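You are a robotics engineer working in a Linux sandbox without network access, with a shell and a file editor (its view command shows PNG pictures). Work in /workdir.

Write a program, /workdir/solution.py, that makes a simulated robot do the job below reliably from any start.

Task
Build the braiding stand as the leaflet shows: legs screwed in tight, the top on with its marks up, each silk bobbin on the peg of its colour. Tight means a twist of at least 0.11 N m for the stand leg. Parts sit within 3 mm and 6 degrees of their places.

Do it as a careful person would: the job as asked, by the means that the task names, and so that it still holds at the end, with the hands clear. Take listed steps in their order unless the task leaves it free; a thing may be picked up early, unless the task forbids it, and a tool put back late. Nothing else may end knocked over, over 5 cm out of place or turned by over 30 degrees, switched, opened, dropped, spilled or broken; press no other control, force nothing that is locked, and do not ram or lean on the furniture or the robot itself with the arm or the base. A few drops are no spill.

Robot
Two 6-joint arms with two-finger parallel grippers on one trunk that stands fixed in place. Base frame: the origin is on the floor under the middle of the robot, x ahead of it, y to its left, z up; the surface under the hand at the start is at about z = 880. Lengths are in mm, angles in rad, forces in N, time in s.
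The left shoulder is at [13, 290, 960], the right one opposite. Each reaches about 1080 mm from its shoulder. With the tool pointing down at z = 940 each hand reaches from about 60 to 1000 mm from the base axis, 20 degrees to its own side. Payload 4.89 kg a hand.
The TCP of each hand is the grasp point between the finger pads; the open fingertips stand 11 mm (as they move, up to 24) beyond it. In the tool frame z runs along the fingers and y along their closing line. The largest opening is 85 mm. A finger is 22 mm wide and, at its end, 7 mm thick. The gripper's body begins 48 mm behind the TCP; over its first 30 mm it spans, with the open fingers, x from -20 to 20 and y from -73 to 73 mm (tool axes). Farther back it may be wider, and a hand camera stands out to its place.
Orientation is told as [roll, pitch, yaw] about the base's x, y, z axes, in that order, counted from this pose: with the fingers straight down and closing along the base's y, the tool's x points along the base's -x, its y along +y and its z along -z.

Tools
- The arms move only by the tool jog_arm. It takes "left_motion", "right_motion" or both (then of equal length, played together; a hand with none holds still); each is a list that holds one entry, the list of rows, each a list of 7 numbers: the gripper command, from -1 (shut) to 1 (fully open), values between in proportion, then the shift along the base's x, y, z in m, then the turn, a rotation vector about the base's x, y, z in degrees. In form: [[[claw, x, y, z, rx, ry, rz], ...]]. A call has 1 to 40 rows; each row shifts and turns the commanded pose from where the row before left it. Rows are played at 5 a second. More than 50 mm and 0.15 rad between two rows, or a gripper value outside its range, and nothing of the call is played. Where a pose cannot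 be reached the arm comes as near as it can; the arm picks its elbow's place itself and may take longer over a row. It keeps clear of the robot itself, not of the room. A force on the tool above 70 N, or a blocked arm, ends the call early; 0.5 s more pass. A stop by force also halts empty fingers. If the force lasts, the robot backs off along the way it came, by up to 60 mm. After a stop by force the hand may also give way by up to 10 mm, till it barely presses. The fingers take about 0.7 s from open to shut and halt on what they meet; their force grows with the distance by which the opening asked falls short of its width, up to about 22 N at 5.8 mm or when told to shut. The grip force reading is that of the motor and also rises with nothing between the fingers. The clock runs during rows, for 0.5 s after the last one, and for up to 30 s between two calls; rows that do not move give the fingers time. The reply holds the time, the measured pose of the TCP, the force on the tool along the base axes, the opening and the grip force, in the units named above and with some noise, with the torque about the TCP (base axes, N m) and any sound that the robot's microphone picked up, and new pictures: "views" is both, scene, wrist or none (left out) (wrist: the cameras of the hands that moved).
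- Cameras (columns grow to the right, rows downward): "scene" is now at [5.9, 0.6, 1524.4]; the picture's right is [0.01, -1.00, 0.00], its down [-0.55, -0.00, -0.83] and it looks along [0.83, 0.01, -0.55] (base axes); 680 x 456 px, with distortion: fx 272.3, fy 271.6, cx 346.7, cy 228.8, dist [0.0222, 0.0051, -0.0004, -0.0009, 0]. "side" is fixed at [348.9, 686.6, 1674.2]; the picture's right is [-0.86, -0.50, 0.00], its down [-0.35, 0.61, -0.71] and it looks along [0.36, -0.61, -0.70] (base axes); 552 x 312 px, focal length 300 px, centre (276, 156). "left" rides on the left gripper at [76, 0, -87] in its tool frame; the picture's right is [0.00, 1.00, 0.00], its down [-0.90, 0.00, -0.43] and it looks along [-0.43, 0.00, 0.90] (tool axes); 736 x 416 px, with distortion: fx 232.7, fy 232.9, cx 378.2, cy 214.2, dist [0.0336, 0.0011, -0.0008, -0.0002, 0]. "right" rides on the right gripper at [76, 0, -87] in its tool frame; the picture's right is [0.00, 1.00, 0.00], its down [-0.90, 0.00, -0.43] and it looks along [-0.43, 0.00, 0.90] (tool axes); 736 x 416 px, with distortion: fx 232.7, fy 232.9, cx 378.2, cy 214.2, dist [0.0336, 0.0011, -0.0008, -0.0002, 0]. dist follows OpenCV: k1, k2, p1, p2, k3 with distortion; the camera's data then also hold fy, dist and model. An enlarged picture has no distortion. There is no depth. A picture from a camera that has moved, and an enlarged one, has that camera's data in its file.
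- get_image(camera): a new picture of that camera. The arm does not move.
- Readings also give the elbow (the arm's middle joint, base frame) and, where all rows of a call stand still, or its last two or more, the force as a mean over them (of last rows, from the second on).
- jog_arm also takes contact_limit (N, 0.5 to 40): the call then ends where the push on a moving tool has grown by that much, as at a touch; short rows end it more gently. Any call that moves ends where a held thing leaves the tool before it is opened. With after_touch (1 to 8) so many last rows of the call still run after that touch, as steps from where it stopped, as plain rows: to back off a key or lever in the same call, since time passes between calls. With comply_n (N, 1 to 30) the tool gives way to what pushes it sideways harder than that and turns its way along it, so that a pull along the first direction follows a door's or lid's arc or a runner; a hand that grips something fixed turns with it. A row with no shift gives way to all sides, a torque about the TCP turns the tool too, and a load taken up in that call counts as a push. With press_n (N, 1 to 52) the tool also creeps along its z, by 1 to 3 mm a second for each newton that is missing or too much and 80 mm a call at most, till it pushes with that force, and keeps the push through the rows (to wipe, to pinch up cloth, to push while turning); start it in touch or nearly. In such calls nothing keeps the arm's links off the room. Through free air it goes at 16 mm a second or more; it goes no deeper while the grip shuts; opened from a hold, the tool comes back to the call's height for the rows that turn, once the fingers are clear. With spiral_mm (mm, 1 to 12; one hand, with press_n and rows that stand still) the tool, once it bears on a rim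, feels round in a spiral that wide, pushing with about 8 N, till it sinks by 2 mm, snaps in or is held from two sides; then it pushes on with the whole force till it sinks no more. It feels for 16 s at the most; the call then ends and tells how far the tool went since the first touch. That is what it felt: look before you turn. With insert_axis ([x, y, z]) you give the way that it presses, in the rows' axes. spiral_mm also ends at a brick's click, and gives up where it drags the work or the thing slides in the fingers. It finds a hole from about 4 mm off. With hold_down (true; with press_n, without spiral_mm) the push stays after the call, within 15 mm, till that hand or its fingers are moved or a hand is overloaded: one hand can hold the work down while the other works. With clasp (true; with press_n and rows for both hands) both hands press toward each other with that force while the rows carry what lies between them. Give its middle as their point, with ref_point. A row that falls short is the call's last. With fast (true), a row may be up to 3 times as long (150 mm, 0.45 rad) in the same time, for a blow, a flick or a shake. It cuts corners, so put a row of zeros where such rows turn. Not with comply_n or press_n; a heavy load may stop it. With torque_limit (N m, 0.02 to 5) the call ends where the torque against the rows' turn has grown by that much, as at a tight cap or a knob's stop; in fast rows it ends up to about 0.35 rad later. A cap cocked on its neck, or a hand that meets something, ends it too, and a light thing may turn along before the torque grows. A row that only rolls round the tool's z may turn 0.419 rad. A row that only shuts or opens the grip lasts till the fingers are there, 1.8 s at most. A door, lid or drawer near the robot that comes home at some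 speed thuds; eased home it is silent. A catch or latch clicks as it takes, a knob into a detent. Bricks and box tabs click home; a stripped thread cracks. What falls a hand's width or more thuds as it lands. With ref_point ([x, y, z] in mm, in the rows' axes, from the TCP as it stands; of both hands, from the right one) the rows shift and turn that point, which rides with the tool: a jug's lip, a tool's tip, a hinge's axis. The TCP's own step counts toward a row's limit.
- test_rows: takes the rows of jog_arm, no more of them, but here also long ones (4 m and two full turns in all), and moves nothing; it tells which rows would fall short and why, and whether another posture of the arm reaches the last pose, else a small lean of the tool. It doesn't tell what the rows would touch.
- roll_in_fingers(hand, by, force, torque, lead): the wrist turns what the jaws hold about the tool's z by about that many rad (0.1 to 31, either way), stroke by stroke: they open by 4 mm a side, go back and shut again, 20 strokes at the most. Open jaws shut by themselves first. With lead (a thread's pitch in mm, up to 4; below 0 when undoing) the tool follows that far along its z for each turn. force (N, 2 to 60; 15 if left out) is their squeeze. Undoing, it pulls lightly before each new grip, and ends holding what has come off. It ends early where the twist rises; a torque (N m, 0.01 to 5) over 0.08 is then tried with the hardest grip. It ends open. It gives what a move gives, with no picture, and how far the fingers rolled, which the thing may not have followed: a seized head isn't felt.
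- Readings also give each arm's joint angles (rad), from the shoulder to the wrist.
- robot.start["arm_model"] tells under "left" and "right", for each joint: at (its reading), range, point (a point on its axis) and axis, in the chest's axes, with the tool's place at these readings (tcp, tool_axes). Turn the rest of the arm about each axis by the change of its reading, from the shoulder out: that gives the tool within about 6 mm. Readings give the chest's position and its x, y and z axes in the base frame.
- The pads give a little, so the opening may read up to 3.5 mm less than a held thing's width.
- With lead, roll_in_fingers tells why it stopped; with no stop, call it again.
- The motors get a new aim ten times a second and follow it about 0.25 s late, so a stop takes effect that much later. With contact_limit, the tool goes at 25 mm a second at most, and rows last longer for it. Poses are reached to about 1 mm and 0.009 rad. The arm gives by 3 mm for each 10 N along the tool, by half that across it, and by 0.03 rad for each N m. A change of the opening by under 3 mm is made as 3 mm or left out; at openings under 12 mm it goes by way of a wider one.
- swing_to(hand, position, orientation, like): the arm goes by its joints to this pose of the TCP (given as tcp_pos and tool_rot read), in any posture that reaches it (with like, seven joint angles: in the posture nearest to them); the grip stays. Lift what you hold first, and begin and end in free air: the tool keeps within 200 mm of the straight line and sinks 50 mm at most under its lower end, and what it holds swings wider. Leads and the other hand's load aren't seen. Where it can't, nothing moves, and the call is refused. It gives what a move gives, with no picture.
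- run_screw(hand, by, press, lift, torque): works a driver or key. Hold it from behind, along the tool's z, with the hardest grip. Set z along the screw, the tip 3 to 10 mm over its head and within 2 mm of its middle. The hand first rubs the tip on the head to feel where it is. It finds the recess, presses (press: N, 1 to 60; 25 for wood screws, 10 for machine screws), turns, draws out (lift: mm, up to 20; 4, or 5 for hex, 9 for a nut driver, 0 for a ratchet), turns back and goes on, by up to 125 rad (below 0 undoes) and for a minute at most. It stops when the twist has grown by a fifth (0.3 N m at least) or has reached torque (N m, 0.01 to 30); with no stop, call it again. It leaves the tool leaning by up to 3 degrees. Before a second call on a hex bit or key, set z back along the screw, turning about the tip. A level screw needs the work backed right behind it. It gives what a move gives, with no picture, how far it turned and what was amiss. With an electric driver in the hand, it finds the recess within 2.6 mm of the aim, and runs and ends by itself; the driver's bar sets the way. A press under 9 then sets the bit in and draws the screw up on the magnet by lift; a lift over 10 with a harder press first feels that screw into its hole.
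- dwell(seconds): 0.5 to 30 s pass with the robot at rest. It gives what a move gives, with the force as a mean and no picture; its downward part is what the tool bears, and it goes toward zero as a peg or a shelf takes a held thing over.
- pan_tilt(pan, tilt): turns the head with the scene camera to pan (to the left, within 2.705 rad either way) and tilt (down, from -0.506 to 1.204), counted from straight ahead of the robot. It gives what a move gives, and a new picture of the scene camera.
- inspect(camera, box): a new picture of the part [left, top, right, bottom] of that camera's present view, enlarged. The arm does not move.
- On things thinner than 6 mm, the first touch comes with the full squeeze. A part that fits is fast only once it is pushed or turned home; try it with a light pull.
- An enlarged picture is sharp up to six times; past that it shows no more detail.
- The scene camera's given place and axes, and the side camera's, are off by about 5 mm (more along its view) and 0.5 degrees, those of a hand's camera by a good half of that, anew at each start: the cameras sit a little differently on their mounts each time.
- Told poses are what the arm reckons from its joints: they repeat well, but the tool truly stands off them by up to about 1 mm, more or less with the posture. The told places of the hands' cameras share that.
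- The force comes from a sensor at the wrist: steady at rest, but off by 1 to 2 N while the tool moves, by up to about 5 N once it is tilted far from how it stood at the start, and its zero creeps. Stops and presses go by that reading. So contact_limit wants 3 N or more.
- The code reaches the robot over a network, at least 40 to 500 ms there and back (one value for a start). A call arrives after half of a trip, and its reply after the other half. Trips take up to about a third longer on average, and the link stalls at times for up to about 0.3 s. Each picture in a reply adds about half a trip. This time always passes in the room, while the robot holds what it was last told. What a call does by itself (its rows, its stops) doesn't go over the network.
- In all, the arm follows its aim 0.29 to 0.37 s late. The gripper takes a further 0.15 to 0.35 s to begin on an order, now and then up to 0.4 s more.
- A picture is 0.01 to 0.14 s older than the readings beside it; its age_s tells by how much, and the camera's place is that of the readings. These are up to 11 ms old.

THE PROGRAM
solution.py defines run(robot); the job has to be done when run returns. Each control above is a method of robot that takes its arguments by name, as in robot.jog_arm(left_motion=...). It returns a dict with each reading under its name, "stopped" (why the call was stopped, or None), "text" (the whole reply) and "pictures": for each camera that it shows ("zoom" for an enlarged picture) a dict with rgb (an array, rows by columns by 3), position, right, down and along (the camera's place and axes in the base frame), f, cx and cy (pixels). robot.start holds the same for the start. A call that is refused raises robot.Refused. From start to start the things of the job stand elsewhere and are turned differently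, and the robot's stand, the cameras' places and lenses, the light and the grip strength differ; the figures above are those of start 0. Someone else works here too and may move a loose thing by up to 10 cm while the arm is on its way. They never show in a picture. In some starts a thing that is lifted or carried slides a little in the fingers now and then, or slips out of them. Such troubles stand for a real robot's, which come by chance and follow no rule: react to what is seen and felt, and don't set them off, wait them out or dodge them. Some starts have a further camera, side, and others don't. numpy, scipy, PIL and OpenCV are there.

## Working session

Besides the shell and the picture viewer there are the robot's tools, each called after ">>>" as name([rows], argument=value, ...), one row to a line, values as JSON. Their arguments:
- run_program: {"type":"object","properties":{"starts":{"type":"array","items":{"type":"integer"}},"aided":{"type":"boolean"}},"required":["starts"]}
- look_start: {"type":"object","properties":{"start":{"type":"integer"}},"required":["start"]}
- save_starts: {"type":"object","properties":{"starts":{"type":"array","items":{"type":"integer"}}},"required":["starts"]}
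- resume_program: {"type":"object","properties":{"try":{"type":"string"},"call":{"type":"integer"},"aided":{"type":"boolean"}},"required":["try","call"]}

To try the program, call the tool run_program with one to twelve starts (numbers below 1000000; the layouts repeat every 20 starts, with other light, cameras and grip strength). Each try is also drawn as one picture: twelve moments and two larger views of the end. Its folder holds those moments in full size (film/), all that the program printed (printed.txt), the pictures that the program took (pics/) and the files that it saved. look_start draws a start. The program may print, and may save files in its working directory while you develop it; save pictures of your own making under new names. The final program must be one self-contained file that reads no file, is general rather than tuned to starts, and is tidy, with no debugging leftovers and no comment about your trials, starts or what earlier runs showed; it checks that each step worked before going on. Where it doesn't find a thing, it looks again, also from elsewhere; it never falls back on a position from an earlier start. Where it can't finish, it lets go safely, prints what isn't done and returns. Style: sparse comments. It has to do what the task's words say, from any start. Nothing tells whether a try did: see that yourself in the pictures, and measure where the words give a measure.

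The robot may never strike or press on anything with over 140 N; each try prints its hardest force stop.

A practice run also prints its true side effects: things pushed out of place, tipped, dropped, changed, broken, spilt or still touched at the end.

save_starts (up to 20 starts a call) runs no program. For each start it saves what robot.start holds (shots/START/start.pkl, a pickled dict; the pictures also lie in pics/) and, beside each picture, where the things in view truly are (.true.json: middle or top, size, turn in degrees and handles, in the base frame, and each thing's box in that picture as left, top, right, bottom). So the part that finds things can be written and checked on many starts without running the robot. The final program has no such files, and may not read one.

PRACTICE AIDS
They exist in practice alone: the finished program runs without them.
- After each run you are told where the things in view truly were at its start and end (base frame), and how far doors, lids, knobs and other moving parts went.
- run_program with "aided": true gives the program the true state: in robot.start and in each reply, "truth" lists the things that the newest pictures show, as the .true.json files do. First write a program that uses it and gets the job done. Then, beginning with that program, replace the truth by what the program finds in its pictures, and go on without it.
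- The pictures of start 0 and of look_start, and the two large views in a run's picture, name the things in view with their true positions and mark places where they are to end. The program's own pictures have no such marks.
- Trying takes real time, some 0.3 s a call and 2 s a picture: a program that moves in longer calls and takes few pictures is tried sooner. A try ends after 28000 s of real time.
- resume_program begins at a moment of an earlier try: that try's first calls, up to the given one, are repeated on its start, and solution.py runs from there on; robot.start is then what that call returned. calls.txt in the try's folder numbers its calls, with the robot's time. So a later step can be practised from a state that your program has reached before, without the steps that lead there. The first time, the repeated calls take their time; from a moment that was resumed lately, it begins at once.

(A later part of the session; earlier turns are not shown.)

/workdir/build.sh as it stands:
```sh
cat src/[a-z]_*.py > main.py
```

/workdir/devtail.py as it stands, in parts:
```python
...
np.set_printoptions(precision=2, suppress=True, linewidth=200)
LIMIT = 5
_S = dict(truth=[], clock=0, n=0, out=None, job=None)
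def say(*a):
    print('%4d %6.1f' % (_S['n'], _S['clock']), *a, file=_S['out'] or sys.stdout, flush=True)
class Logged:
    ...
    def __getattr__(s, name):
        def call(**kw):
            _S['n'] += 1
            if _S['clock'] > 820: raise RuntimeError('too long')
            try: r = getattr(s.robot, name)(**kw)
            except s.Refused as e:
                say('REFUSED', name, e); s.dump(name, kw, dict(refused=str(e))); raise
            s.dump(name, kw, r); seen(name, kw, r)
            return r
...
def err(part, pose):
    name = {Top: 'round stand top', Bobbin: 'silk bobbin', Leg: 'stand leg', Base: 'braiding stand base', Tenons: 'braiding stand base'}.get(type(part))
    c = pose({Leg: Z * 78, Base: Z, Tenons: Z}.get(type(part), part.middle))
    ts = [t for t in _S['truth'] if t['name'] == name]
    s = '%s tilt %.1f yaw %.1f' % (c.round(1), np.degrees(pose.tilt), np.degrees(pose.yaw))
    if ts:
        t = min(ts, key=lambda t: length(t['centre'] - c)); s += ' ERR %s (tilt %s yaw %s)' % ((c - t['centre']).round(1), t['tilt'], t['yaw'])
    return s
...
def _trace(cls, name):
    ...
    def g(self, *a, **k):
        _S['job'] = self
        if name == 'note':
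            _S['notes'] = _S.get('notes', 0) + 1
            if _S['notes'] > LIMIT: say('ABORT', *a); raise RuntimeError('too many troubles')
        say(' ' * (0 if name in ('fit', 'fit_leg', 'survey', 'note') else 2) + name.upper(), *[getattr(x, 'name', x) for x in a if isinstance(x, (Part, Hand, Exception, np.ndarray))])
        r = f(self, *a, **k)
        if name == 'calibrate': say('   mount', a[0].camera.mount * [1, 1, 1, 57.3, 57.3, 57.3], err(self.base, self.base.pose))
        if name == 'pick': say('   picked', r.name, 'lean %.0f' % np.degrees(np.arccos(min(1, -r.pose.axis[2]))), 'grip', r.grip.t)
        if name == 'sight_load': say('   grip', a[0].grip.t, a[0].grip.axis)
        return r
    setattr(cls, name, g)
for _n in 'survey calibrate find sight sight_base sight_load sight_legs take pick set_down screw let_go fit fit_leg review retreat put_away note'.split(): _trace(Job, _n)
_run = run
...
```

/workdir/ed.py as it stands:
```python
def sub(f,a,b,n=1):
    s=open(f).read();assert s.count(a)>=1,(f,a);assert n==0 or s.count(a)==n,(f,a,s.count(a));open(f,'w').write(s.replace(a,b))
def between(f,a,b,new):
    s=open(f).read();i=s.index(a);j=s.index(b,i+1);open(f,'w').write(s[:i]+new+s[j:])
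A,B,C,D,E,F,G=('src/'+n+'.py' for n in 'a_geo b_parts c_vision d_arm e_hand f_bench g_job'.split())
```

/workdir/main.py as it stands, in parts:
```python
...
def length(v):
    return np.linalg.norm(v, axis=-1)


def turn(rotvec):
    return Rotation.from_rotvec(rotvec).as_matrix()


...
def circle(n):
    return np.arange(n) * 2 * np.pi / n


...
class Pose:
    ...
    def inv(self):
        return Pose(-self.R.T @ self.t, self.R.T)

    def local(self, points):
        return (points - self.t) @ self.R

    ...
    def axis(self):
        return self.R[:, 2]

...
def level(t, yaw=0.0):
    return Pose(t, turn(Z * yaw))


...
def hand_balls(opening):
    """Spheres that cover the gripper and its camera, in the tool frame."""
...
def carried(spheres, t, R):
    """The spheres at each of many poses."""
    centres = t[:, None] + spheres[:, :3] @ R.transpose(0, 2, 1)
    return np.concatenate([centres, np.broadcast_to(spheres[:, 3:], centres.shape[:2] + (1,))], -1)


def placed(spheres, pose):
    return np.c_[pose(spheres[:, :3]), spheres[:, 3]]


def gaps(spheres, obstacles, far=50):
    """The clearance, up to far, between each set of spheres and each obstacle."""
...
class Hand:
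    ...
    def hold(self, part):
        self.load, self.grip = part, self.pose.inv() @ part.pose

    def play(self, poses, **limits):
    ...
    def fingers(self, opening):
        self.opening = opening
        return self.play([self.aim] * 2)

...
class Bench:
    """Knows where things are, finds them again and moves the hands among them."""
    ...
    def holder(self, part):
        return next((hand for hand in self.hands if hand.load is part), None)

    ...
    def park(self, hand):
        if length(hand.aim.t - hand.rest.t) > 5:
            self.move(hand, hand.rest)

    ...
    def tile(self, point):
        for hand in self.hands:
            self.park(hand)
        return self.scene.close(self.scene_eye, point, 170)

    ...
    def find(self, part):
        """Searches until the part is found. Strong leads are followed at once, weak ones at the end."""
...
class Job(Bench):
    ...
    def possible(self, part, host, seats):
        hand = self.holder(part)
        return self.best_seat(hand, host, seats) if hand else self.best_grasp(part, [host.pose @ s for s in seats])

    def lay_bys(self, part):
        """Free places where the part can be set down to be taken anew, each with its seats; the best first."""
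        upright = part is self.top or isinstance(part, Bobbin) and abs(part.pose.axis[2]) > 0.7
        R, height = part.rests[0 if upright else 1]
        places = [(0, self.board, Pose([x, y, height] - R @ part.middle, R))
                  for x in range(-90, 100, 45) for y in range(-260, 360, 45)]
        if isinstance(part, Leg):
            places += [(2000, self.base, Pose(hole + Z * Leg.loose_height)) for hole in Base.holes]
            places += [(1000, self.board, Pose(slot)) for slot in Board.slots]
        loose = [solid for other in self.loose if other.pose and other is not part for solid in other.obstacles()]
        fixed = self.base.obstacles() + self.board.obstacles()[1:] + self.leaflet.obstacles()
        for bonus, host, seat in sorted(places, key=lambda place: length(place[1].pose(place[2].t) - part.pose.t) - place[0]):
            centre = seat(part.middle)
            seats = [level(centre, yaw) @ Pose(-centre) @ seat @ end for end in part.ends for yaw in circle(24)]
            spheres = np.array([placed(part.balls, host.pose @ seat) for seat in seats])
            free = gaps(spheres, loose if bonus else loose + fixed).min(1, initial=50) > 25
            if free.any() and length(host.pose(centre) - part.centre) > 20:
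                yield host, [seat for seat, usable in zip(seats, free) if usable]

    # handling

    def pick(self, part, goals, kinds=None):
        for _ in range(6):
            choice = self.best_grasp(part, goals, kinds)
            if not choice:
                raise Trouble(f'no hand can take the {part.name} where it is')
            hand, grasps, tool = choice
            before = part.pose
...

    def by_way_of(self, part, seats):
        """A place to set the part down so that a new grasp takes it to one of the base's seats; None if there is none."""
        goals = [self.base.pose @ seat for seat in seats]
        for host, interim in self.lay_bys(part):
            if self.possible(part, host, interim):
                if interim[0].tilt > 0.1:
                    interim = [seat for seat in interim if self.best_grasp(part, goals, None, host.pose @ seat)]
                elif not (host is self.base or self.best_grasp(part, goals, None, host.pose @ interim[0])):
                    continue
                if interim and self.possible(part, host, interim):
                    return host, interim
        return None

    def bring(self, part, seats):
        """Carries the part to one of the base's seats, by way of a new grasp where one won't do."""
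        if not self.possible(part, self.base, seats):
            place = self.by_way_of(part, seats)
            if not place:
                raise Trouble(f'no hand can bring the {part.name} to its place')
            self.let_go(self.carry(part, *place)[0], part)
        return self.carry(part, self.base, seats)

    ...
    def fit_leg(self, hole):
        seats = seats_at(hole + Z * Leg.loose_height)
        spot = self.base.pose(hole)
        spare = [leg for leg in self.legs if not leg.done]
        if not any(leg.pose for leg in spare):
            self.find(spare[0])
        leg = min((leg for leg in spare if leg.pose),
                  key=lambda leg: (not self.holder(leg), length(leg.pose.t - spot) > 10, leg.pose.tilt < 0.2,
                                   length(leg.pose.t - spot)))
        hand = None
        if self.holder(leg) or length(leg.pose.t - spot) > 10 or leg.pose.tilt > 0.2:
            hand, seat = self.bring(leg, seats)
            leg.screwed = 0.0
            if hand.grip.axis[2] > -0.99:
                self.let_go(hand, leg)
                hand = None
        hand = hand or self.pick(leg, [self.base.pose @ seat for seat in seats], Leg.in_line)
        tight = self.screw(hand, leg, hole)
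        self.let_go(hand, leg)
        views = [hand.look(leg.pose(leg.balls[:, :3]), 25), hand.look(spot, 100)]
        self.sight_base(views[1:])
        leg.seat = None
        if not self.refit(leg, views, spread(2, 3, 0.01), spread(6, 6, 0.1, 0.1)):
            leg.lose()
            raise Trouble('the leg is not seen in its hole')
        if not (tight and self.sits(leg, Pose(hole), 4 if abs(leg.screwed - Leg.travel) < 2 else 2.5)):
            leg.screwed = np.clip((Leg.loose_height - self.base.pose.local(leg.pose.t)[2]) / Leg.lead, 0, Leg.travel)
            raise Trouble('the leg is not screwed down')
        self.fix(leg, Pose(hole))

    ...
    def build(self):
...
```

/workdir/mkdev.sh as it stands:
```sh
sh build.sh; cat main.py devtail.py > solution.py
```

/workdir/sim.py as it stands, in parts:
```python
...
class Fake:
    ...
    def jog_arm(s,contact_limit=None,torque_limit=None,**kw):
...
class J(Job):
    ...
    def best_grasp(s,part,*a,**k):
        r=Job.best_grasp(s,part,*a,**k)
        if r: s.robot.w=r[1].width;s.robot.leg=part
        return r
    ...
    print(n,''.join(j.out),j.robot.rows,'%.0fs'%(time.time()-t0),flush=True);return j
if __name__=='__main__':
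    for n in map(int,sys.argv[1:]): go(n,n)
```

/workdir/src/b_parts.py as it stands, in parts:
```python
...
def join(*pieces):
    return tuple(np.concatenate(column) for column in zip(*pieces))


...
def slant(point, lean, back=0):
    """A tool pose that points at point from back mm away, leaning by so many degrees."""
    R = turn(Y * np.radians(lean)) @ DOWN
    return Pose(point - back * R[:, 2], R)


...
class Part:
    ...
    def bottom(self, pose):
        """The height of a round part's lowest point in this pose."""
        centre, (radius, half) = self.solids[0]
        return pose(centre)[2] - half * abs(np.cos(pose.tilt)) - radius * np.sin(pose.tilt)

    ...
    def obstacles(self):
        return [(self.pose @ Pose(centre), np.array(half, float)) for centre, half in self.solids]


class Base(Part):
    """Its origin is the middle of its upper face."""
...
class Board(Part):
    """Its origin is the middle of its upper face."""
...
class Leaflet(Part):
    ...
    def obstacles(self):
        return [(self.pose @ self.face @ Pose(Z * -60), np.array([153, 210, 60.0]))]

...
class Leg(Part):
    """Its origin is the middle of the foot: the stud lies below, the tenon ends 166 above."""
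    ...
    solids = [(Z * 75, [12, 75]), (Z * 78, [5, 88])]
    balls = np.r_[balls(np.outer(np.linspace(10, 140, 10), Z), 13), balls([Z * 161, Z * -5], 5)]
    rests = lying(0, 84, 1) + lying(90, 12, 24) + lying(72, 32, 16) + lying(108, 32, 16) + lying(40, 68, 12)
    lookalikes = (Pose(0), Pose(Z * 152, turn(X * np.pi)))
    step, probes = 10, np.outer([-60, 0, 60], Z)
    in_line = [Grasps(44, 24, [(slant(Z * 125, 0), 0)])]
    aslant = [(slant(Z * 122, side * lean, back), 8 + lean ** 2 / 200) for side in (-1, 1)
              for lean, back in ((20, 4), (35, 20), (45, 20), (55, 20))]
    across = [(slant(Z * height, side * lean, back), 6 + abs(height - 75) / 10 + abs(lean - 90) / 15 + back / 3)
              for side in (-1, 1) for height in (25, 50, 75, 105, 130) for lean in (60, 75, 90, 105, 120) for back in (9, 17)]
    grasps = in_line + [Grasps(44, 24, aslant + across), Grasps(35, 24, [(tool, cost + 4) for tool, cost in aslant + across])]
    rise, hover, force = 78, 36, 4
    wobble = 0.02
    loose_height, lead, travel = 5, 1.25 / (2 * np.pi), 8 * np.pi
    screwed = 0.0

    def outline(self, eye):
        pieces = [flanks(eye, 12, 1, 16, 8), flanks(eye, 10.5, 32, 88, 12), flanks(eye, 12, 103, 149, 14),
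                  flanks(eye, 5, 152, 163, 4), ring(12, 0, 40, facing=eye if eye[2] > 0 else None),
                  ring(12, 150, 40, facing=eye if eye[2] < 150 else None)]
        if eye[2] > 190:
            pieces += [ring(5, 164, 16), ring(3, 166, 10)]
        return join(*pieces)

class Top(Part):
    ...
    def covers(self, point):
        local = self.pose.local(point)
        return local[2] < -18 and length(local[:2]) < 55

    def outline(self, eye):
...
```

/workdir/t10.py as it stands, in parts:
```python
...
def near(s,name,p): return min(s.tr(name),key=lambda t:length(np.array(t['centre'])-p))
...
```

```bash
cd /workdir && cat > sim2.py <<'E'
# planning after drops: the part is put at a random resting pose just before its turn
from sim import *
import collections
def rest(j,part,xy,az,tilts):
    best=None;obs=j.obstacles(part)
    for tilt in tilts:
        R=turn(Z*az)@turn(Y*np.radians(tilt));zs=np.arange(1010,880,-1.)
        t=np.c_[np.tile(xy,(len(zs),1)),zs]-R@part.middle
        g=gaps(carried(part.balls,t,np.tile(R,(len(zs),1,1))),obs).min(1);bad=np.flatnonzero(g<-1.01)
        if len(bad) and bad[0]>0 and (best is None or zs[bad[0]-1]<best[0]): best=(zs[bad[0]-1],Pose(t[bad[0]-1],R))
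    return best and best[1]
class D(J):
    def drop(s,part,near,tilts,far):
        for _ in range(50):
            p=rest(s,part,near[:2]+s.rng.normal(size=2)*far,s.rng.uniform(0,6.3),tilts)
            if p and p(part.middle)[2]<950 and p(part.middle)[0]<s.leaflet.pose.t[0]+(0 if abs(p(part.middle)[1]-s.leaflet.pose.t[1])<230 else 100): break
        part.pose=p;s.out.append('{%s %s t%.0f a%.0f}'%(part.name[:3],(part.centre-s.base.pose.t).round(),np.degrees(p.tilt),np.degrees(np.arctan2(p.axis[1],p.axis[0]))))
    def fit_leg(s,hole):
        k=sum(l.done for l in s.legs)
        if s.what==k:
            s.what=None;l=min((l for l in s.legs if not l.done),key=lambda l:length(l.pose.t-s.base.pose.t));u=s.rng.uniform();s.drop(l,l.pose.t*u+(1-u)*s.base.pose(hole),np.arange(50,131,2),60)
        Job.fit_leg(s,hole)
    def fit(s,part,seats):
        if s.what==4 and part is s.top or s.what is not None and s.what>4 and sum(b.done for b in s.bobbins)==s.what-5 and part is not s.top:
            s.what=None;u=s.rng.uniform();near=part.pose.t*u+(1-u)*s.base.pose(seats[0].t)
            s.drop(part,near,np.arange(0,45,2) if part is s.top else [90] if s.rng.uniform()<.7 else [0],30 if part is s.top else 60)
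        Job.fit(s,part,seats)
def go2(n,seed,what):
    D.what=what;j=D(Fake(n));j.n=n;j.rng=np.random.default_rng(seed);j.shift=lambda B:np.zeros(3);t0=time.time();j.build()
    o=''.join(j.out);i=o.find('{');ok=all(p.done for p in j.loose)
    print(n,seed,what,'ok  ' if ok else 'FAIL',o[i:i+(85 if ok else 150)],'%.0fs'%(time.time()-t0),flush=True);return j
if __name__=='__main__':
    a,b=map(int,sys.argv[1:3]);ws=list(map(int,sys.argv[3:]))
    for seed in range(a,b): go2(seed%20,seed,ws[seed%len(ws)])
E
python3 sim2.py 0 20 0 1 2 3 > /tmp/a.txt & python3 sim2.py 20 40 3 2 1 0 > /tmp/b.txt; wait; cat /tmp/a.txt /tmp/b.txt
```

```text
0 0 0 FAIL {leg [49. -4. 12.] t90 a-31}Lr29/44[the leg is held so that it cannot be set down][no hand can bring the leg to its place][no hand can bring the leg t 1s
1 1 1 FAIL {leg [-86.  50.   6.] t114 a153}Lr53/44[the leg is held so that it cannot be set down][no hand can bring the leg to its place][no hand can bring the l 1s
2 2 2 ok   {leg [  -3. -151.   22.] t82 a-97}Lr22/44>59 Ll0/44Lr0/44>0 Tl0/72>0 Yl21/54>21 Gl21/ 9s
3 3 3 ok   {leg [  93. -331.   -1.] t98 a156}Lr37/44>60 Lr0/44Tl0/72>0 Gl21/54>21 Yr21/54>21 Rl2 5s
4 4 0 ok   {leg [ 127. -176.    9.] t90 a-45}Lr33/44>59 Ll0/44Lr0/44>0 Lr0/44>0 Lr0/44>0 Tl0/72> 7s
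5 5 1 ok   {leg [ 94. -43.  24.] t100 a138}Lr42/35>60 Lr0/44Lr0/44>0 Lr0/44>0 Tl0/72>0 Br21/54>2 7s
6 6 2 ok   {leg [ 77. -77.  10.] t72 a119}Lr18/44>59 Ll0/44Lr0/44>0 Tl0/72>0 Yl21/54>21 Bl21/54> 7s
7 7 3 ok   {leg [  69. -323.  -12.] t90 a-45}Lr45/44>44 Lr0/44Tl0/72>0 Yr22/54>21 Gl21/54>21 Bl2 7s
8 8 0 ok   {leg [  58. -174.   22.] t100 a141}Lr40/44>59 Ll0/44Lr0/44>0 Lr0/44>0 Lr0/44>0 Tl0/72 6s
9 9 1 ok   {leg [126. -67.   0.] t100 a-30}Lr40/44>59 Lr0/44Lr0/44>0 Lr0/44>0 Tl0/72>0 Gr22/54>2 6s
10 10 2 ok   {leg [ 162. -278.    6.] t90 a49}Lr33/44>59 Lr0/44Lr0/44>0 Tl0/72>0 Yl21/54>21 Gr21/5 4s
11 11 3 ok   {leg [  56. -255.   26.] t58 a-25}Lr58/44>0 Tl0/72>0 Bl22/54>21 Gr21/54>21 Rr21/54>21 6s
12 12 0 ok   {leg [105.  91. -12.] t90 a83}Ll54/44>35 Ll0/44Lr0/44>0 Lr0/44>0 Lr0/44>0 Tl0/72>0 Br 9s
13 13 1 ok   {leg [ 133. -117.    0.] t100 a-18}Lr40/44>59 Lr0/44Lr0/44>0 Lr0/44>0 Tl0/72>0 Gr21/5 4s
14 14 2 ok   {leg [ -46. -250.  -12.] t90 a-162}Ll54/44>35 Ll0/44Lr0/44>0 Tl0/72>0 Rr21/54>21 Yr21 6s
15 15 3 ok   {leg [ -23. -128.   12.] t78 a53}Lr18/44>59 Lr0/44Tl0/72>0 Rr21/54>22 Br21/54>21 Yl21 10s
16 16 0 ok   {leg [111. 125.   5.] t106 a8}Ll48/44>59 Ll0/44Lr0/44>0 Lr0/44>0 Lr0/44>0 Tl0/72>0 Rl 13s
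17 17 1 ok   {leg [   2. -237.  -12.] t90 a139}Lr54/44>34 Ll0/44Lr0/44>0 Lr0/44>0 Tl0/72>0 Rl21/54 5s
18 18 2 ok   {leg [169.  -4.  23.] t76 a-127}Lr56/44>20 Lr0/44Lr0/44>0 Tl0/72>0 Bl22/54>21 Yr21/54 4s
19 19 3 ok   {leg [  16. -144.   25.] t80 a-78}Lr20/44>59 Lr0/44Tl0/72>0 Gr21/54>21 Rl22/54>21 Bl4 10s
0 20 3 ok   {leg [ -67. -132.   12.] t90 a-109}Lr30/44>59 Lr0/44Tl0/72>0 Br21/54>21 Yl21/54>21 Rl 7s
1 21 2 ok   {leg [  82. -296.   -2.] t82 a-14}Lr21/44[the leg is held so that it cannot be set do 9s
2 22 1 ok   {leg [-56.  98.  27.] t52 a-3}Ll7/44>59 Ll0/44Lr0/44>0 Lr0/44>0 Tl0/72>0 Yl22/54>22 R 9s
3 23 0 ok   {leg [-85.  34.   5.] t66 a-52}Ll30/44>34 Ll0/44Lr0/44>0 Lr0/44>0 Lr0/44>0 Tl0/72>0 G 5s
4 24 3 ok   {leg [  70. -249.   26.] t100 a-154}Lr40/44>59 Lr0/44Tl0/72>0 Br21/54>21 Yr21/54>22 R 5s
5 25 2 ok   {leg [-71. -95.  12.] t84 a70}Lr24/44>59 Lr0/44Lr0/44>0 Tl0/72>0 Rr21/54>21 Gr21/54>2 7s
6 26 1 ok   {leg [71. 97. 31.] t88 a-162}Ll31/44>59 Ll0/44Lr0/44>0 Lr0/44>0 Tl0/72>0 Yl22/54>21 B 5s
7 27 0 ok   {leg [-12.  62.  25.] t102 a-75}Ll42/44>59 Ll0/44Lr0/44>0 Lr0/44>0 Lr0/44>0 Tl0/72>0  5s
8 28 3 ok   {leg [  89. -275.  -12.] t90 a119}Lr0/44>board Lr35/44>54 Lr0/44Tl0/72>0 Gl22/54>21 R 7s
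9 29 2 ok   {leg [  95. -175.   10.] t72 a7}Lr12/44>59 Lr0/44Lr0/44>0 Tl0/72>0 Gr21/54>21 Bl21/54 4s
10 30 1 ok   {leg [-31.  -7.  12.] t90 a-47}Lr54/44>35 Lr0/44Lr0/44>0 Lr0/44>0 Tl0/72>0 Bl22/54>21 8s
11 31 0 ok   {leg [ 67. -70.  12.] t90 a14}Ll30/44>60 Ll0/44Lr0/44>0 Lr0/44>0 Lr0/44>0 Tl0/72>0 Rl 6s
12 32 3 ok   {leg [  79. -202.   19.] t104 a-9}Lr44/44>59 Lr0/44Tl0/72>0 Rr21/54>21 Yr21/54>21 Bl2 5s
13 33 2 ok   {leg [ 150. -248.    6.] t90 a73}Lr33/44>59 Lr0/44Lr0/44>0 Tl0/72>0 Rl21/54>21 Bl21/5 7s
14 34 1 ok   {leg [ 16. -12.  12.] t90 a-172}Lr55/44>34 Lr0/44Lr0/44>0 Lr0/44>0 Tl0/72>0 Gr21/54>2 5s
15 35 0 ok   {leg [  74. -179.   -3.] t98 a-34}Lr8/44>board Lr45/44>44 Lr0/44Lr0/44>0 Lr0/44>0 Lr0 8s
16 36 3 FAIL {leg [ 132. -268.   18.] t78 a-176}Lr17/44[the leg is held so that it cannot be set down][no hand can bring the leg to its place][no hand can bring th 2s
17 37 2 ok   {leg [-107. -148.  -16.] t84 a66}Lr23/44[the leg is held so that it cannot be set dow 7s
18 38 1 ok   {leg [ 119. -154.  -12.] t90 a14}Lr0/44>board Lr35/44>54 Lr0/44Lr0/44>0 Lr0/44>0 Tl0/ 6s
19 39 0 ok   {leg [  3. -64.  12.] t90 a-74}Lr0/44>board Lr34/44>54 Ll0/44Lr0/44>0 Lr0/44>0 Lr0/44 10s
```

```bash
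cd /workdir && python3 - <<'E'
from ed import *
between(B,"    across = [","    grasps = in_line","""    across = [(slant(Z * height, side * lean, 15.5 + abs(lean - 90) / 4), 8 + abs(height - 75) / 10 + abs(lean - 90) / 10)
              for side in (-1, 1) for height in (25, 50, 75, 105, 130) for lean in (70, 90, 110)]
""")
between(G,"    def lay_bys(","    # handling","""    def lay_bys(self, part):
        \"\"\"Free places where the part can be set down to be taken anew, each with its seats; the best first.\"\"\"
        upright = part is self.top or isinstance(part, Bobbin) and abs(part.pose.axis[2]) > 0.7
        rests, hand = [part.rests[0 if upright else 1]], self.holder(part)
        if hand:
            fingertips = (placed(hand_balls(hand.width), hand.pose) @ [0, 0, 1, -1]).min()
            rests.append((part.pose.R, part.centre[2] - min(part.bottom(part.pose), fingertips - 2)))
        groups = [(self.board, [Pose([x, y, height] - R @ part.middle, R) for x in range(-90, 100, 45)
                                for y in range(-260, 360, 45)], True) for R, height in rests]
        if isinstance(part, Leg):
            groups = [(self.base, [Pose(hole + Z * Leg.loose_height) for hole in Base.holes], False),
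                      (self.board, [Pose(slot) for slot in Board.slots], False)] + groups
        loose = [solid for other in self.loose if other.pose and other is not part for solid in other.obstacles()]
        fixed = self.base.obstacles() + self.board.obstacles()[1:] + self.leaflet.obstacles()
        for host, places, on_board in groups:
            for place in sorted(places, key=lambda place: length(host.pose(place.t) - part.pose.t)):
                centre = place(part.middle)
                seats = [level(centre, yaw) @ Pose(-centre) @ place @ end for end in part.ends for yaw in circle(24)]
                spheres = np.array([placed(part.balls, host.pose @ seat) for seat in seats])
                free = gaps(spheres, loose + fixed * on_board).min(1, initial=50) > 25
                if free.any() and length(host.pose(centre) - part.centre) > 20:
                    yield host, [seat for seat, usable in zip(seats, free) if usable]

""")
between(G,"    def by_way_of(","    def bring(","""    def by_way_of(self, part, seats):
        \"\"\"A place to set the part down, if possible so that a new grasp takes it to one of the base's seats.\"\"\"
        goals, places = [self.base.pose @ seat for seat in seats], []
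        for host, interim in self.lay_bys(part):
            if self.possible(part, host, interim):
                places.append((host, interim))
                useful = [seat for seat in interim if self.best_grasp(part, goals, None, host.pose @ seat)]
                if useful and self.possible(part, host, useful):
                    return host, useful
                if len(places) == 8:
                    break
        return places[0] if places else None

""")
sub(E,"""        self.load, self.grip = part, self.pose.inv() @ part.pose
""","""        \"\"\"Notes how the part sits; a round one is counted as turned with its x along the fingers.\"\"\"
        along = self.pose.axis @ part.pose.R
        if length(along[:2]) > 0.15 and not part.marks:
            part.pose = part.pose @ level(0, np.arctan2(along[1], along[0]))
        self.load, self.grip = part, self.pose.inv() @ part.pose
""")
E
sh build.sh
python3 sim2.py 0 20 0 1 2 3 > /tmp/a.txt & python3 sim2.py 20 40 3 2 1 0 > /tmp/b.txt; wait; cat /tmp/a.txt /tmp/b.txt | cut -c1-120,140-
```

```text
0 0 0 ok   {leg [49. -4. 12.] t90 a-31}Lr45/44>44 Ll0/44Lr0/44>0 Lr0/44>0 Lr0/44>0 Tl0/72>0 Yr22 6s
1 1 1 ok   {leg [-86.  50.   6.] t114 a153}Lr58/44>55 Lr0/44Lr0/44>0 Lr0/44>0 Tl0/72>0 Bl22/54>2 5s
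2 2 2 ok   {leg [  -3. -151.   22.] t82 a-97}Lr48/44>35 Ll0/44Lr0/44>0 Tl0/72>0 Yl21/54>21 Gl21/ 7s
3 3 3 ok   {leg [  93. -331.   -1.] t98 a156}Lr52/44>45 Lr0/44Tl0/72>0 Gl21/54>21 Yr21/54>21 Rl2 5s
4 4 0 ok   {leg [ 127. -176.    9.] t90 a-45}Lr0/44>board Lr35/35>54 Ll0/44Lr0/44>0 Lr0/44>0 Lr0 7s
5 5 1 ok   {leg [ 94. -43.  24.] t100 a138}Lr9/44>board Ll55/44>34 Ll0/44Lr0/44>0 Lr0/44>0 Tl0/7 8s
6 6 2 ok   {leg [ 77. -77.  10.] t72 a119}Lr21/44>54 Ll0/44Lr0/44>0 Tl0/72>0 Yl21/54>21 Bl21/54> 6s
7 7 3 ok   {leg [  69. -323.  -12.] t90 a-45}Lr45/44>44 Lr0/44Tl0/72>0 Yr21/54>21 Gl21/54>22 Bl2 5s
8 8 0 ok   {leg [  58. -174.   22.] t100 a141}Lr54/44>45 Ll0/44Lr0/44>0 Lr0/44>0 Lr0/44>0 Tl0/72 5s
9 9 1 ok   {leg [126. -67.   0.] t100 a-30}Ll9/44>board Lr35/44>55 Lr0/44Lr0/44>0 Lr0/44>0 Tl0/7 7s
10 10 2 ok   {leg [ 162. -278.    6.] t90 a49}Lr19/44>board Lr34/44>54 Lr0/44Lr0/44>0 Tl0/72>0 Yl2 4s
11 11 3 ok   {leg [  56. -255.   26.] t58 a-25}Lr58/44>0 Tl0/72>0 Bl22/54>21 Gr21/54>21 Rr21/54>22 5s
12 12 0 ok   {leg [105.  91. -12.] t90 a83}Ll54/44>35 Ll0/44Lr0/44>0 Lr0/44>0 Lr0/44>0 Tl0/72>0 Br 9s
13 13 1 ok   {leg [ 133. -117.    0.] t100 a-18}Lr10/44>board Ll54/44>35 Ll0/44Lr0/44>0 Lr0/44>0 T 6s
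14 14 2 ok   {leg [ -46. -250.  -12.] t90 a-162}Ll54/44>35 Ll0/44Lr0/44>0 Tl0/72>0 Rr21/54>21 Yr21 6s
15 15 3 ok   {leg [ -23. -128.   12.] t78 a53}Lr8/44>board Lr44/44>45 Lr0/44Tl0/72>0 Rr21/54>21 Br 10s
16 16 0 ok   {leg [111. 125.   5.] t106 a8}Ll16/44>board Ll45/44>44 Ll0/44Lr0/44>0 Lr0/44>0 Lr0/44 13s
17 17 1 ok   {leg [   2. -237.  -12.] t90 a139}Lr54/44>35 Ll0/44Lr0/44>0 Lr0/44>0 Tl0/72>0 Rl21/54 5s
18 18 2 ok   {leg [169.  -4.  23.] t76 a-127}Lr56/44>20 Lr0/44Lr0/44>0 Tl0/72>0 Bl22/54>21 Yr21/54 4s
19 19 3 ok   {leg [  16. -144.   25.] t80 a-78}Lr45/44>34 Lr0/44Tl0/72>0 Gr21/54>21 Rl21/54>21 Bl4 9s
0 20 3 ok   {leg [ -67. -132.   12.] t90 a-109}Lr54/44>35 Lr0/44Tl0/72>0 Br21/54>22 Yl21/54>21 Rl 6s
1 21 2 ok   {leg [  82. -296.   -2.] t82 a-14}Lr27/44>board Lr45/44>45 Lr0/44Lr0/44>0 Tl0/72>0 Bl 7s
2 22 1 ok   {leg [-56.  98.  27.] t52 a-3}Ll19/44>35 Ll0/44Lr0/44>0 Lr0/44>0 Tl0/72>0 Yl22/54>22  8s
3 23 0 ok   {leg [-85.  34.   5.] t66 a-52}Ll30/44>34 Ll0/44Lr0/44>0 Lr0/44>0 Lr0/44>0 Tl0/72>0 G 4s
4 24 3 ok   {leg [  70. -249.   26.] t100 a-154}Lr55/44>44 Lr0/44Tl0/72>0 Br21/54>21 Yr22/54>21 R 5s
5 25 2 ok   {leg [-71. -95.  12.] t84 a70}Lr25/44>board Lr45/44>44 Lr0/44Lr0/44>0 Tl0/72>0 Rr21/5 7s
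6 26 1 ok   {leg [71. 97. 31.] t88 a-162}Ll53/35>34 Ll0/44Lr0/44>0 Lr0/44>0 Tl0/72>0 Yl21/54>21 B 4s
7 27 0 ok   {leg [-12.  62.  25.] t102 a-75}Ll47/44>54 Ll0/44Lr0/44>0 Lr0/44>0 Lr0/44>0 Tl0/72>0  4s
8 28 3 ok   {leg [  89. -275.  -12.] t90 a119}Lr19/44>board Lr34/44>54 Lr0/44Tl0/72>0 Gl21/54>21  7s
9 29 2 ok   {leg [  95. -175.   10.] t72 a7}Lr29/44>45 Lr0/44Lr0/44>0 Tl0/72>0 Gr21/54>21 Bl21/54 4s
10 30 1 ok   {leg [-31.  -7.  12.] t90 a-47}Lr54/44>35 Lr0/44Lr0/44>0 Lr0/44>0 Tl0/72>0 Bl22/54>21 6s
11 31 0 ok   {leg [ 67. -70.  12.] t90 a14}Ll37/44>55 Ll0/44Lr0/44>0 Lr0/44>0 Lr0/44>0 Tl0/72>0 Rl 4s
12 32 3 ok   {leg [  79. -202.   19.] t104 a-9}Lr13/44>board Lr44/44>45 Lr0/44Tl0/72>0 Rr21/54>21  6s
13 33 2 ok   {leg [ 150. -248.    6.] t90 a73}Ll44/44>45 Ll0/44Lr0/44>0 Tl0/72>0 Rl21/54>21 Bl21/5 8s
14 34 1 ok   {leg [ 16. -12.  12.] t90 a-172}Lr54/44>35 Lr0/44Lr0/44>0 Lr0/44>0 Tl0/72>0 Gr21/54>2 5s
15 35 0 ok   {leg [  74. -179.   -3.] t98 a-34}Lr11/44>board Lr44/44>45 Lr0/44Lr0/44>0 Lr0/44>0 Lr 7s
16 36 3 ok   {leg [ 132. -268.   18.] t78 a-176}Lr57/44>20 Lr0/44Tl0/72>0 Bl21/54>21 Rr21/54>21 Gr 8s
17 37 2 ok   {leg [-107. -148.  -16.] t84 a66}Lr25/44>board Lr54/44>34 Ll0/44Lr0/44>0 Tl0/72>0 Bl2 7s
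18 38 1 ok   {leg [ 119. -154.  -12.] t90 a14}Lr20/44>board Lr34/44>55 Lr0/44Lr0/44>0 Lr0/44>0 Tl0 7s
19 39 0 ok   {leg [  3. -64.  12.] t90 a-74}Lr20/44>board Lr35/44>54 Ll0/44Lr0/44>0 Lr0/44>0 Lr0/4 9s
```

```bash
cd /workdir && python3 sim2.py 40 64 4 > /tmp/a.txt & cd /workdir; python3 sim2.py 100 140 5 6 7 8 > /tmp/b.txt; wait; cat /tmp/a.txt /tmp/b.txt | sed 's/\(ok .\{60\}\).* /\1 /'
```

```text
0 40 4 ok   {top [119. 293. -15.] t0 a0}Tl0/72>0 Rr21/54>21 Yl21/54>21 5s
0 100 5 ok   {red [-72.  52.  17.] t90 a-75}Rl37/54>55 Yl21/54>21 Gr22/ 5s
1 101 6 ok   {gre [141.  61.  -7.] t90 a81}Gl15/54>board Gl57/54>32 Rl2 11s
2 102 7 ok   {red [-106.  177.  -19.] t90 a39}Rl44/54>45 Bl0/54>board B 6s
3 103 8 ok   {yel [ 131. -153.   -5.] t0 a0}Yr22/54>21  4s
4 104 5 ok   {gre [  -9. -128.   17.] t90 a-95}Gr35/54>54 Br21/54>21 Rl 4s
5 105 6 ok   {red [-36. 148.  13.] t90 a-41}Rr58/54>32 Yl21/54>21 Gr21/ 6s
6 106 7 ok   {yel [ 78. -83.  17.] t90 a118}Yr58/54>32 Bl21/54>21  5s
7 107 8 ok   {yel [ 16. -58.  19.] t0 a0}Yr45/54>45  6s
8 108 5 ok   {red [  6. 133.  17.] t90 a172}Rl37/54>54 Bl21/54>21 Gl21/ 7s
9 109 6 ok   {red [116.  68.  -7.] t90 a55}Rl35/54>54 Yr21/54>21 Gl21/5 7s
10 110 7 ok   {red [160. 227.  -7.] t90 a161}Rl34/54>54 Yl21/54>21  4s
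11 111 8 ok   {blu [121. 144.  -7.] t90 a-72}Bl34/54>54  5s
12 112 5 ok   {red [  24. -219.   33.] t90 a-99}Rr56/54>32 Bl21/54>21 Yl 7s
13 113 6 ok   {blu [ 99. 210.  -7.] t90 a179}Bl35/54>54 Rl21/54>21 Yr21/ 4s
14 114 7 ok   {blu [165. 117.  -5.] t0 a0}Bl21/54>22 Rl21/54>21  4s
15 115 8 ok   {red [ 76. -41.  19.] t0 a0}Rl32/54>32  4s
16 116 5 ok   {gre [   2. -105.   19.] t0 a0}Gl21/54>22 Yr21/54>21 Rr21/ 7s
17 117 6 ok   {gre [  39. -196.   -7.] t90 a-108}Gl57/54>32 Yl21/54>21 R 4s
18 118 7 ok   {yel [  86. -120.   13.] t90 a-117}Yr37/54>54 Rr21/54>21  7s
19 119 8 ok   {gre [212. 101.  -7.] t90 a-157}Gl14/54>board Gl35/54>54  10s
0 120 5 ok   {blu [142. -54.  -7.] t90 a-164}[no hand can bring the blu 13s
1 121 6 ok   {blu [184.  95.  21.] t90 a160}Bl46/54>45 Gr21/54>21 Yr32/ 5s
2 122 7 FAIL {blu [ 7. 30. 17.] t90 a-81}[no hand can bring the blue bobbin to its place][no hand can bring the blue bobbin to its place][no hand can bring the blu 31s
3 123 8 ok   {blu [128. 143.  -7.] t90 a-27}Bl35/54>54  4s
4 124 5 ok   {blu [ 10. -55.  19.] t0 a0}Bl44/45>44 Yl21/54>21 Rl21/54> 5s
5 125 6 ok   {yel [  16. -125.   17.] t90 a-76}Yr35/54>54 Rl21/54>21 Gr 6s
6 126 7 FAIL {red [ 1. 13. 19.] t0 a0}[no hand can bring the red bobbin to its place][no hand can bring the red bobbin to its place][no hand can bring the red bobb 104s
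7 127 8 ok   {gre [-76.  -1.  19.] t0 a0}Gl44/54>44  4s
8 128 5 ok   {red [50. 80. 17.] t90 a-64}Rl57/54>32 Yr21/54>21 Gr44/54> 3s
9 129 6 ok   {gre [128. -10.  -5.] t0 a0}Gr21/54>21 Yr21/54>21 Bl21/54> 4s
10 130 7 ok   {red [ 21. 192.  -7.] t90 a3}Rl35/54>54 Bl21/54>21  4s
11 131 8 ok   {yel [ 164. -108.   -7.] t90 a-42}Yr34/54>54  5s
12 132 5 ok   {red [  78. -255.   -5.] t0 a0}Rr21/54>22 Bl21/54>21 Yl21/ 6s
13 133 6 ok   {yel [133. -78.  -7.] t90 a-63}Yl0/54>board Yr35/54>54 Bl2 9s
14 134 7 ok   {blu [75. 47. 19.] t0 a0}Bl32/54>32 Yr21/54>21  5s
15 135 8 ok   {red [147.  50.  -5.] t0 a0}Rl21/54>21  8s
16 136 5 ok   {blu [84. 60. 17.] t90 a-19}Bl37/54>55 Yr21/54>21 Gr22/54> 8s
17 137 6 ok   {yel [  34. -207.   -7.] t90 a-155}Yl45/54>44 Rl21/54>21 B 6s
18 138 7 ok   {red [  85. -101.   18.] t0 a0}Rr21/54>21 Yr21/54>21  6s
19 139 8 ok   {gre [-131. -172.  -19.] t90 a-86}Gr35/54>54  6sTraceback (most recent call last):
  File "/workdir/sim2.py", line 34, in <module>
    for seed in range(a,b): go2(seed%20,seed,ws[seed%len(ws)])
                            ~~~^^^^^^^^^^^^^^^^^^^^^^^^^^^^^^^
  File "/workdir/sim2.py", line 29, in go2
    D.what=what;j=D(Fake(n));j.n=n;j.rng=np.random.default_rng(seed);j.shift=lambda B:np.zeros(3);t0=time.time();j.build()
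                                                                                                                 ~~~~~~~^^
  File "/workdir/main.py", line 1605, in build
    if not (self.top.done or self.persist(self.fit, self.top, seats_at(Z * 168.0, 4))):
                             ~~~~~~~~~~~~^^^^^^^^^^^^^^^^^^^^^^^^^^^^^^^^^^^^^^^^^^^^
  File "/workdir/main.py", line 1587, in persist
    step(*arguments)
    ~~~~^^^^^^^^^^^^
  File "/workdir/sim2.py", line 26, in fit
    s.drop(part,near,np.arange(0,45,2) if part is s.top else [90] if s.rng.uniform()<.7 else [0],30 if part is s.top else 60)
    ~~~~~~^^^^^^^^^^^^^^^^^^^^^^^^^^^^^^^^^^^^^^^^^^^^^^^^^^^^^^^^^^^^^^^^^^^^^^^^^^^^^^^^^^^^^^^^^^^^^^^^^^^^^^^^^^^^^^^^^^^
  File "/workdir/sim2.py", line 17, in drop
    part.pose=p;s.out.append('{%s %s t%.0f a%.0f}'%(part.name[:3],(part.centre-s.base.pose.t).round(),np.degrees(p.tilt),np.degrees(np.arctan2(p.axis[1],p.axis[0]))))
                                                                   ^^^^^^^^^^^
  File "/workdir/main.py", line 218, in centre
    return self.pose(self.middle)
           ~~~~~~~~~^^^^^^^^^^^^^
TypeError: 'NoneType' object is not callable
```

```bash
cd /workdir && sed -i 's/for _ in range(50):/for _ in range(500):/; s/np.arange(0,45,2) if part is s.top/[s.rng.uniform(0,45)] if part is s.top/; s/p(part.middle)\[2\]<950/p(part.middle)[2]<(950 if part is not s.top else 945)/' sim2.py && python3 sim2.py 40 55 4 > /tmp/a.txt & cd /workdir; sleep 2; python3 sim2.py 55 70 4 > /tmp/b.txt; wait; cat /tmp/a.txt /tmp/b.txt | sed 's/\(ok .\{60\}\).* /\1 /'
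```

```text
0 40 4 ok   {top [ 65. 293. -12.] t3 a172}Tl2/72>0 Rr21/54>21 Yl21/54> 4s
15 55 4 ok   {top [ 50. 122.  20.] t10 a98}Tl10/72>0 Br21/54>21 Gr21/54 5s
16 56 4 ok   {top [115. 369.  20.] t33 a-141}Tl32/72>0 Yl21/54>21 Rl32/ 8s
17 57 4 ok   {top [ 39. 143.  26.] t19 a32}Tl19/72>0 Yl21/54>22 Gr21/54 7s
18 58 4 ok   {top [ 53. 125.   5.] t9 a49}Tl9/72>0 Bl21/54>21 Gr21/54>2 5sTraceback (most recent call last):
  File "/workdir/sim2.py", line 34, in <module>
    for seed in range(a,b): go2(seed%20,seed,ws[seed%len(ws)])
                            ~~~^^^^^^^^^^^^^^^^^^^^^^^^^^^^^^^
  File "/workdir/sim2.py", line 29, in go2
    D.what=what;j=D(Fake(n));j.n=n;j.rng=np.random.default_rng(seed);j.shift=lambda B:np.zeros(3);t0=time.time();j.build()
                                                                                                                 ~~~~~~~^^
  File "/workdir/main.py", line 1605, in build
    if not (self.top.done or self.persist(self.fit, self.top, seats_at(Z * 168.0, 4))):
                             ~~~~~~~~~~~~^^^^^^^^^^^^^^^^^^^^^^^^^^^^^^^^^^^^^^^^^^^^
  File "/workdir/main.py", line 1587, in persist
    step(*arguments)
    ~~~~^^^^^^^^^^^^
  File "/workdir/sim2.py", line 26, in fit
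    s.drop(part,near,[s.rng.uniform(0,45)] if part is s.top else [90] if s.rng.uniform()<.7 else [0],30 if part is s.top else 60)
    ~~~~~~^^^^^^^^^^^^^^^^^^^^^^^^^^^^^^^^^^^^^^^^^^^^^^^^^^^^^^^^^^^^^^^^^^^^^^^^^^^^^^^^^^^^^^^^^^^^^^^^^^^^^^^^^^^^^^^^^^^^^^^
  File "/workdir/sim2.py", line 17, in drop
    part.pose=p;s.out.append('{%s %s t%.0f a%.0f}'%(part.name[:3],(part.centre-s.base.pose.t).round(),np.degrees(p.tilt),np.degrees(np.arctan2(p.axis[1],p.axis[0]))))
                                                                   ^^^^^^^^^^^
  File "/workdir/main.py", line 218, in centre
    return self.pose(self.middle)
           ~~~~~~~~~^^^^^^^^^^^^^
TypeError: 'NoneType' object is not callable
Traceback (most recent call last):
  File "/workdir/sim2.py", line 34, in <module>
    for seed in range(a,b): go2(seed%20,seed,ws[seed%len(ws)])
                            ~~~^^^^^^^^^^^^^^^^^^^^^^^^^^^^^^^
  File "/workdir/sim2.py", line 29, in go2
    D.what=what;j=D(Fake(n));j.n=n;j.rng=np.random.default_rng(seed);j.shift=lambda B:np.zeros(3);t0=time.time();j.build()
                                                                                                                 ~~~~~~~^^
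  File "/workdir/main.py", line 1605, in build
    if not (self.top.done or self.persist(self.fit, self.top, seats_at(Z * 168.0, 4))):
                             ~~~~~~~~~~~~^^^^^^^^^^^^^^^^^^^^^^^^^^^^^^^^^^^^^^^^^^^^
  File "/workdir/main.py", line 1587, in persist
    step(*arguments)
    ~~~~^^^^^^^^^^^^
  File "/workdir/sim2.py", line 26, in fit
    s.drop(part,near,[s.rng.uniform(0,45)] if part is s.top else [90] if s.rng.uniform()<.7 else [0],30 if part is s.top else 60)
    ~~~~~~^^^^^^^^^^^^^^^^^^^^^^^^^^^^^^^^^^^^^^^^^^^^^^^^^^^^^^^^^^^^^^^^^^^^^^^^^^^^^^^^^^^^^^^^^^^^^^^^^^^^^^^^^^^^^^^^^^^^^^^
  File "/workdir/sim2.py", line 17, in drop
    part.pose=p;s.out.append('{%s %s t%.0f a%.0f}'%(part.name[:3],(part.centre-s.base.pose.t).round(),np.degrees(p.tilt),np.degrees(np.arctan2(p.axis[1],p.axis[0]))))
                                                                   ^^^^^^^^^^^
  File "/workdir/main.py", line 218, in centre
    return self.pose(self.middle)
           ~~~~~~~~~^^^^^^^^^^^^^
TypeError: 'NoneType' object is not callable
```

```bash
cd /workdir && python3 - <<'E'
from ed import *
sub(B,"""        local = self.pose.local(point)
        return local[2] < -18 and length(local[:2]) < 55
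""","""        local = self.pose.local(point) if self.pose else Z
        return -70 < local[2] < -18 and length(local[:2]) < 55
""")
sub(B,"    screwed = 0.0\n","    screwed, attempts = 0.0, 0\n")
sub(G,"""                  key=lambda leg: (not self.holder(leg), length(leg.pose.t - spot) > 10, leg.pose.tilt < 0.2,
                                   length(leg.pose.t - spot)))
        hand = None
""","""                  key=lambda leg: (not self.holder(leg), length(leg.pose.t - spot) > 10 or leg.pose.tilt > 0.2,
                                   leg.attempts // 3, leg.pose.tilt < 0.2, length(leg.pose.t - spot)))
        leg.attempts += 1
        hand = None
""")
sub('sim2.py',"for _ in range(500):\n            p=rest(s,part,near[:2]+s.rng.normal(size=2)*far,","for _ in range(500):\n            p=rest(s,part,near[:2]+s.rng.normal(size=2)*(far+_/3),")
T='devtail.py'
sub(T,"LIMIT = 5\n","LIMIT, CLOCK = 14, 1150\nINJECT = True\n")
sub(T,"_S['clock'] > 820","_S['clock'] > CLOCK")
sub(T,"""            try: r = getattr(s.robot, name)(**kw)
""","""            if name == 'jog_arm' and _S.get('drop'):
                key = next(k for k in kw if k.endswith('_motion')); rows = [list(w) for w in kw[key][0]]; k, claw = _S.pop('drop'); k = int(k * len(rows))
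                rows = (rows + [[-1, 0, 0, 0, 0, 0, 0]] * 4)[:min(40, k + 4)]
                for w in rows[max(0, min(k, 36) - 1):]: w[0] = claw
                say('INJECTED DROP at row', k, 'of', len(kw[key][0]))
                s.jog_arm(**{key: [rows]}); r = dict(s.jog_arm(**{key: [[[-1, 0, 0, 0, 0, 0, 0]] * 2]})); r['stopped'] = 'injected'
                return r
            try: r = getattr(s.robot, name)(**kw)
""")
sub(T,"for _n in 'survey calibrate find ","""_move = Bench.move
def move(self, hand, goal, opening=None):
    part = hand.load
    if INJECT and part and length(goal.t - hand.aim.t) > 40:
        if 'rng' not in _S:
            _S['rng'] = np.random.default_rng(int(abs(self.robot.start['pictures']['left']['f']) * 1000) + int(self.robot.start['pictures']['scene']['rgb'].sum())); _S['drops'] = []; _S['legs'] = _S['rng'].integers(0, 3)
        kind = type(part); n = _S['drops'].count(kind)
        if n < {Leg: _S['legs'], Top: 1, Bobbin: 2}[kind] and _S['rng'].uniform() < {Leg: 0.45, Top: 0.6, Bobbin: 0.4}[kind]:
            for other in self.hands:
                if other is not hand: self.park(other)
            _S['drops'].append(kind); _S['drop'] = _S['rng'].uniform(), (hand.width + 16) / 42.5 - 1
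    return _move(self, hand, goal, opening)
Bench.move = move
for _n in 'survey calibrate find confirm """)
sub(T,"""        if name == 'pick': ""","""        if name in ('find', 'confirm'): say('   found', a[0].name, a[0].pose and err(a[0], a[0].pose))
        if name == 'pick': """)
E
sh mkdev.sh; python3 sim2.py 40 55 4 > /tmp/a.txt & cd /workdir; sleep 2; python3 sim2.py 55 70 4 > /tmp/b.txt; wait; cat /tmp/a.txt /tmp/b.txt | sed 's/\(ok .\{60\}\).* /\1 /'
```

```text
0 40 4 ok   {top [ 65. 293. -12.] t3 a172}Tl2/72>0 Rr21/54>21 Yl21/54> 5s
1 41 4 ok   {top [198.  19.  24.] t37 a-128}Tr37/72>0 Br21/54>21 Yl21/ 9s
2 42 4 ok   {top [ 26. 237.  19.] t31 a-85}Tl31/72>0 Gl21/54>21 Yl21/5 7s
3 43 4 ok   {top [-120.   80.   13.] t38 a157}Tr37/72>0 Yr21/54>21 Rr2 8s
4 44 4 ok   {top [-62. 124.  25.] t44 a143}Tr43/72>0 Rr21/54>21 Gr21/5 7s
5 45 4 ok   {top [ 31. 238.  24.] t37 a-73}Tl36/72>0 Yr21/54>22 Gr21/5 4s
6 46 4 ok   {top [ 31. 137.  15.] t28 a91}Tl27/72>0 Bl21/54>21 Gl21/54 7s
7 47 4 ok   {top [ 71. 140.  26.] t5 a6}Tl4/72>0 Yr22/54>21 Bl21/54>21 5s
8 48 4 ok   {top [  7. 150.  19.] t31 a76}Tl31/72>0 Yl21/54>21 Gr21/54 4s
9 49 4 ok   {top [ 37. 155.  24.] t28 a142}Tr28/72>0 Yr21/54>21 Rl21/5 4s
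10 50 4 FAIL {top [213. 152.  18.] t44 a23}[no hand can bring the top to its place][no hand can bring the top to its place][no hand can bring the top to its place] 3s
11 51 4 ok   {top [110.  81.  22.] t10 a172}Tr10/72>0 Rr21/54>21 Bl21/5 8s
12 52 4 ok   {top [ 42. 188.   9.] t0 a144}Tr0/72>0 Rr21/54>21 Bl21/54> 8s
13 53 4 ok   {top [-22. 161.  28.] t42 a102}Tl41/72>0 Rl21/54>21 Yr21/5 5s
14 54 4 ok   {top [-168.  104.    1.] t26 a94}Tr25/72>0 Rr21/54>21 Bl21 8s
15 55 4 ok   {top [ 54. 128.  26.] t10 a98}Tr10/72>0 Br21/54>21 Gr21/54 6s
16 56 4 ok   {top [115. 369.  20.] t33 a-141}Tl32/72>0 Yl21/54>21 Rl32/ 8s
17 57 4 ok   {top [-199.   95.   -6.] t19 a-9}Tl19/72>0 Yl21/54>22 Gr21 6s
18 58 4 ok   {top [ 58. 133.  28.] t9 a49}Tl9/72>0 Bl21/54>21 Gr21/54>2 4s
19 59 4 ok   {top [-120.   96.   -3.] t17 a156}Tr16/72>0 Rr21/54>21 Bl2 8s
0 60 4 ok   {top [-97.  88.  19.] t45 a144}Tr44/72>0 Gr21/54>21 Bl22/5 4s
1 61 4 ok   {top [112. 152.  19.] t32 a0}Tl31/72>0 Yr22/54>21 Bl21/54> 5s
2 62 4 ok   {top [ 50. 242.   0.] t13 a-175}Tl12/72>0 Rl21/54>21 Yr22/ 9s
3 63 4 ok   {top [-69. 165.   8.] t23 a124}Tr22/72>0 Gr21/54>21 Yr21/5 4s
4 64 4 ok   {top [ 64. 110.  26.] t39 a48}Tl38/72>0 Yr22/54>21 Br21/54 8s
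5 65 4 ok   {top [ 15. 184.  18.] t10 a-156}Tr10/72>0 Br21/54>21 Yr21/ 9s
6 66 4 ok   {top [ 30. 224.   9.] t21 a52}Tl21/72>0 Rl21/54>21 Yl21/54 6s
7 67 4 ok   {top [ 79. 148.  28.] t13 a111}Tl13/72>0 Yr21/54>21 Bl21/5 4s
8 68 4 ok   {top [ 75. 204.  16.] t28 a47}Tl28/72>0 Bl21/54>21 Rr21/54 8s
9 69 4 ok   {top [-24. 276.  20.] t33 a-163}Tl33/72>0 Bl32/54>32 Gl21/ 8s
```

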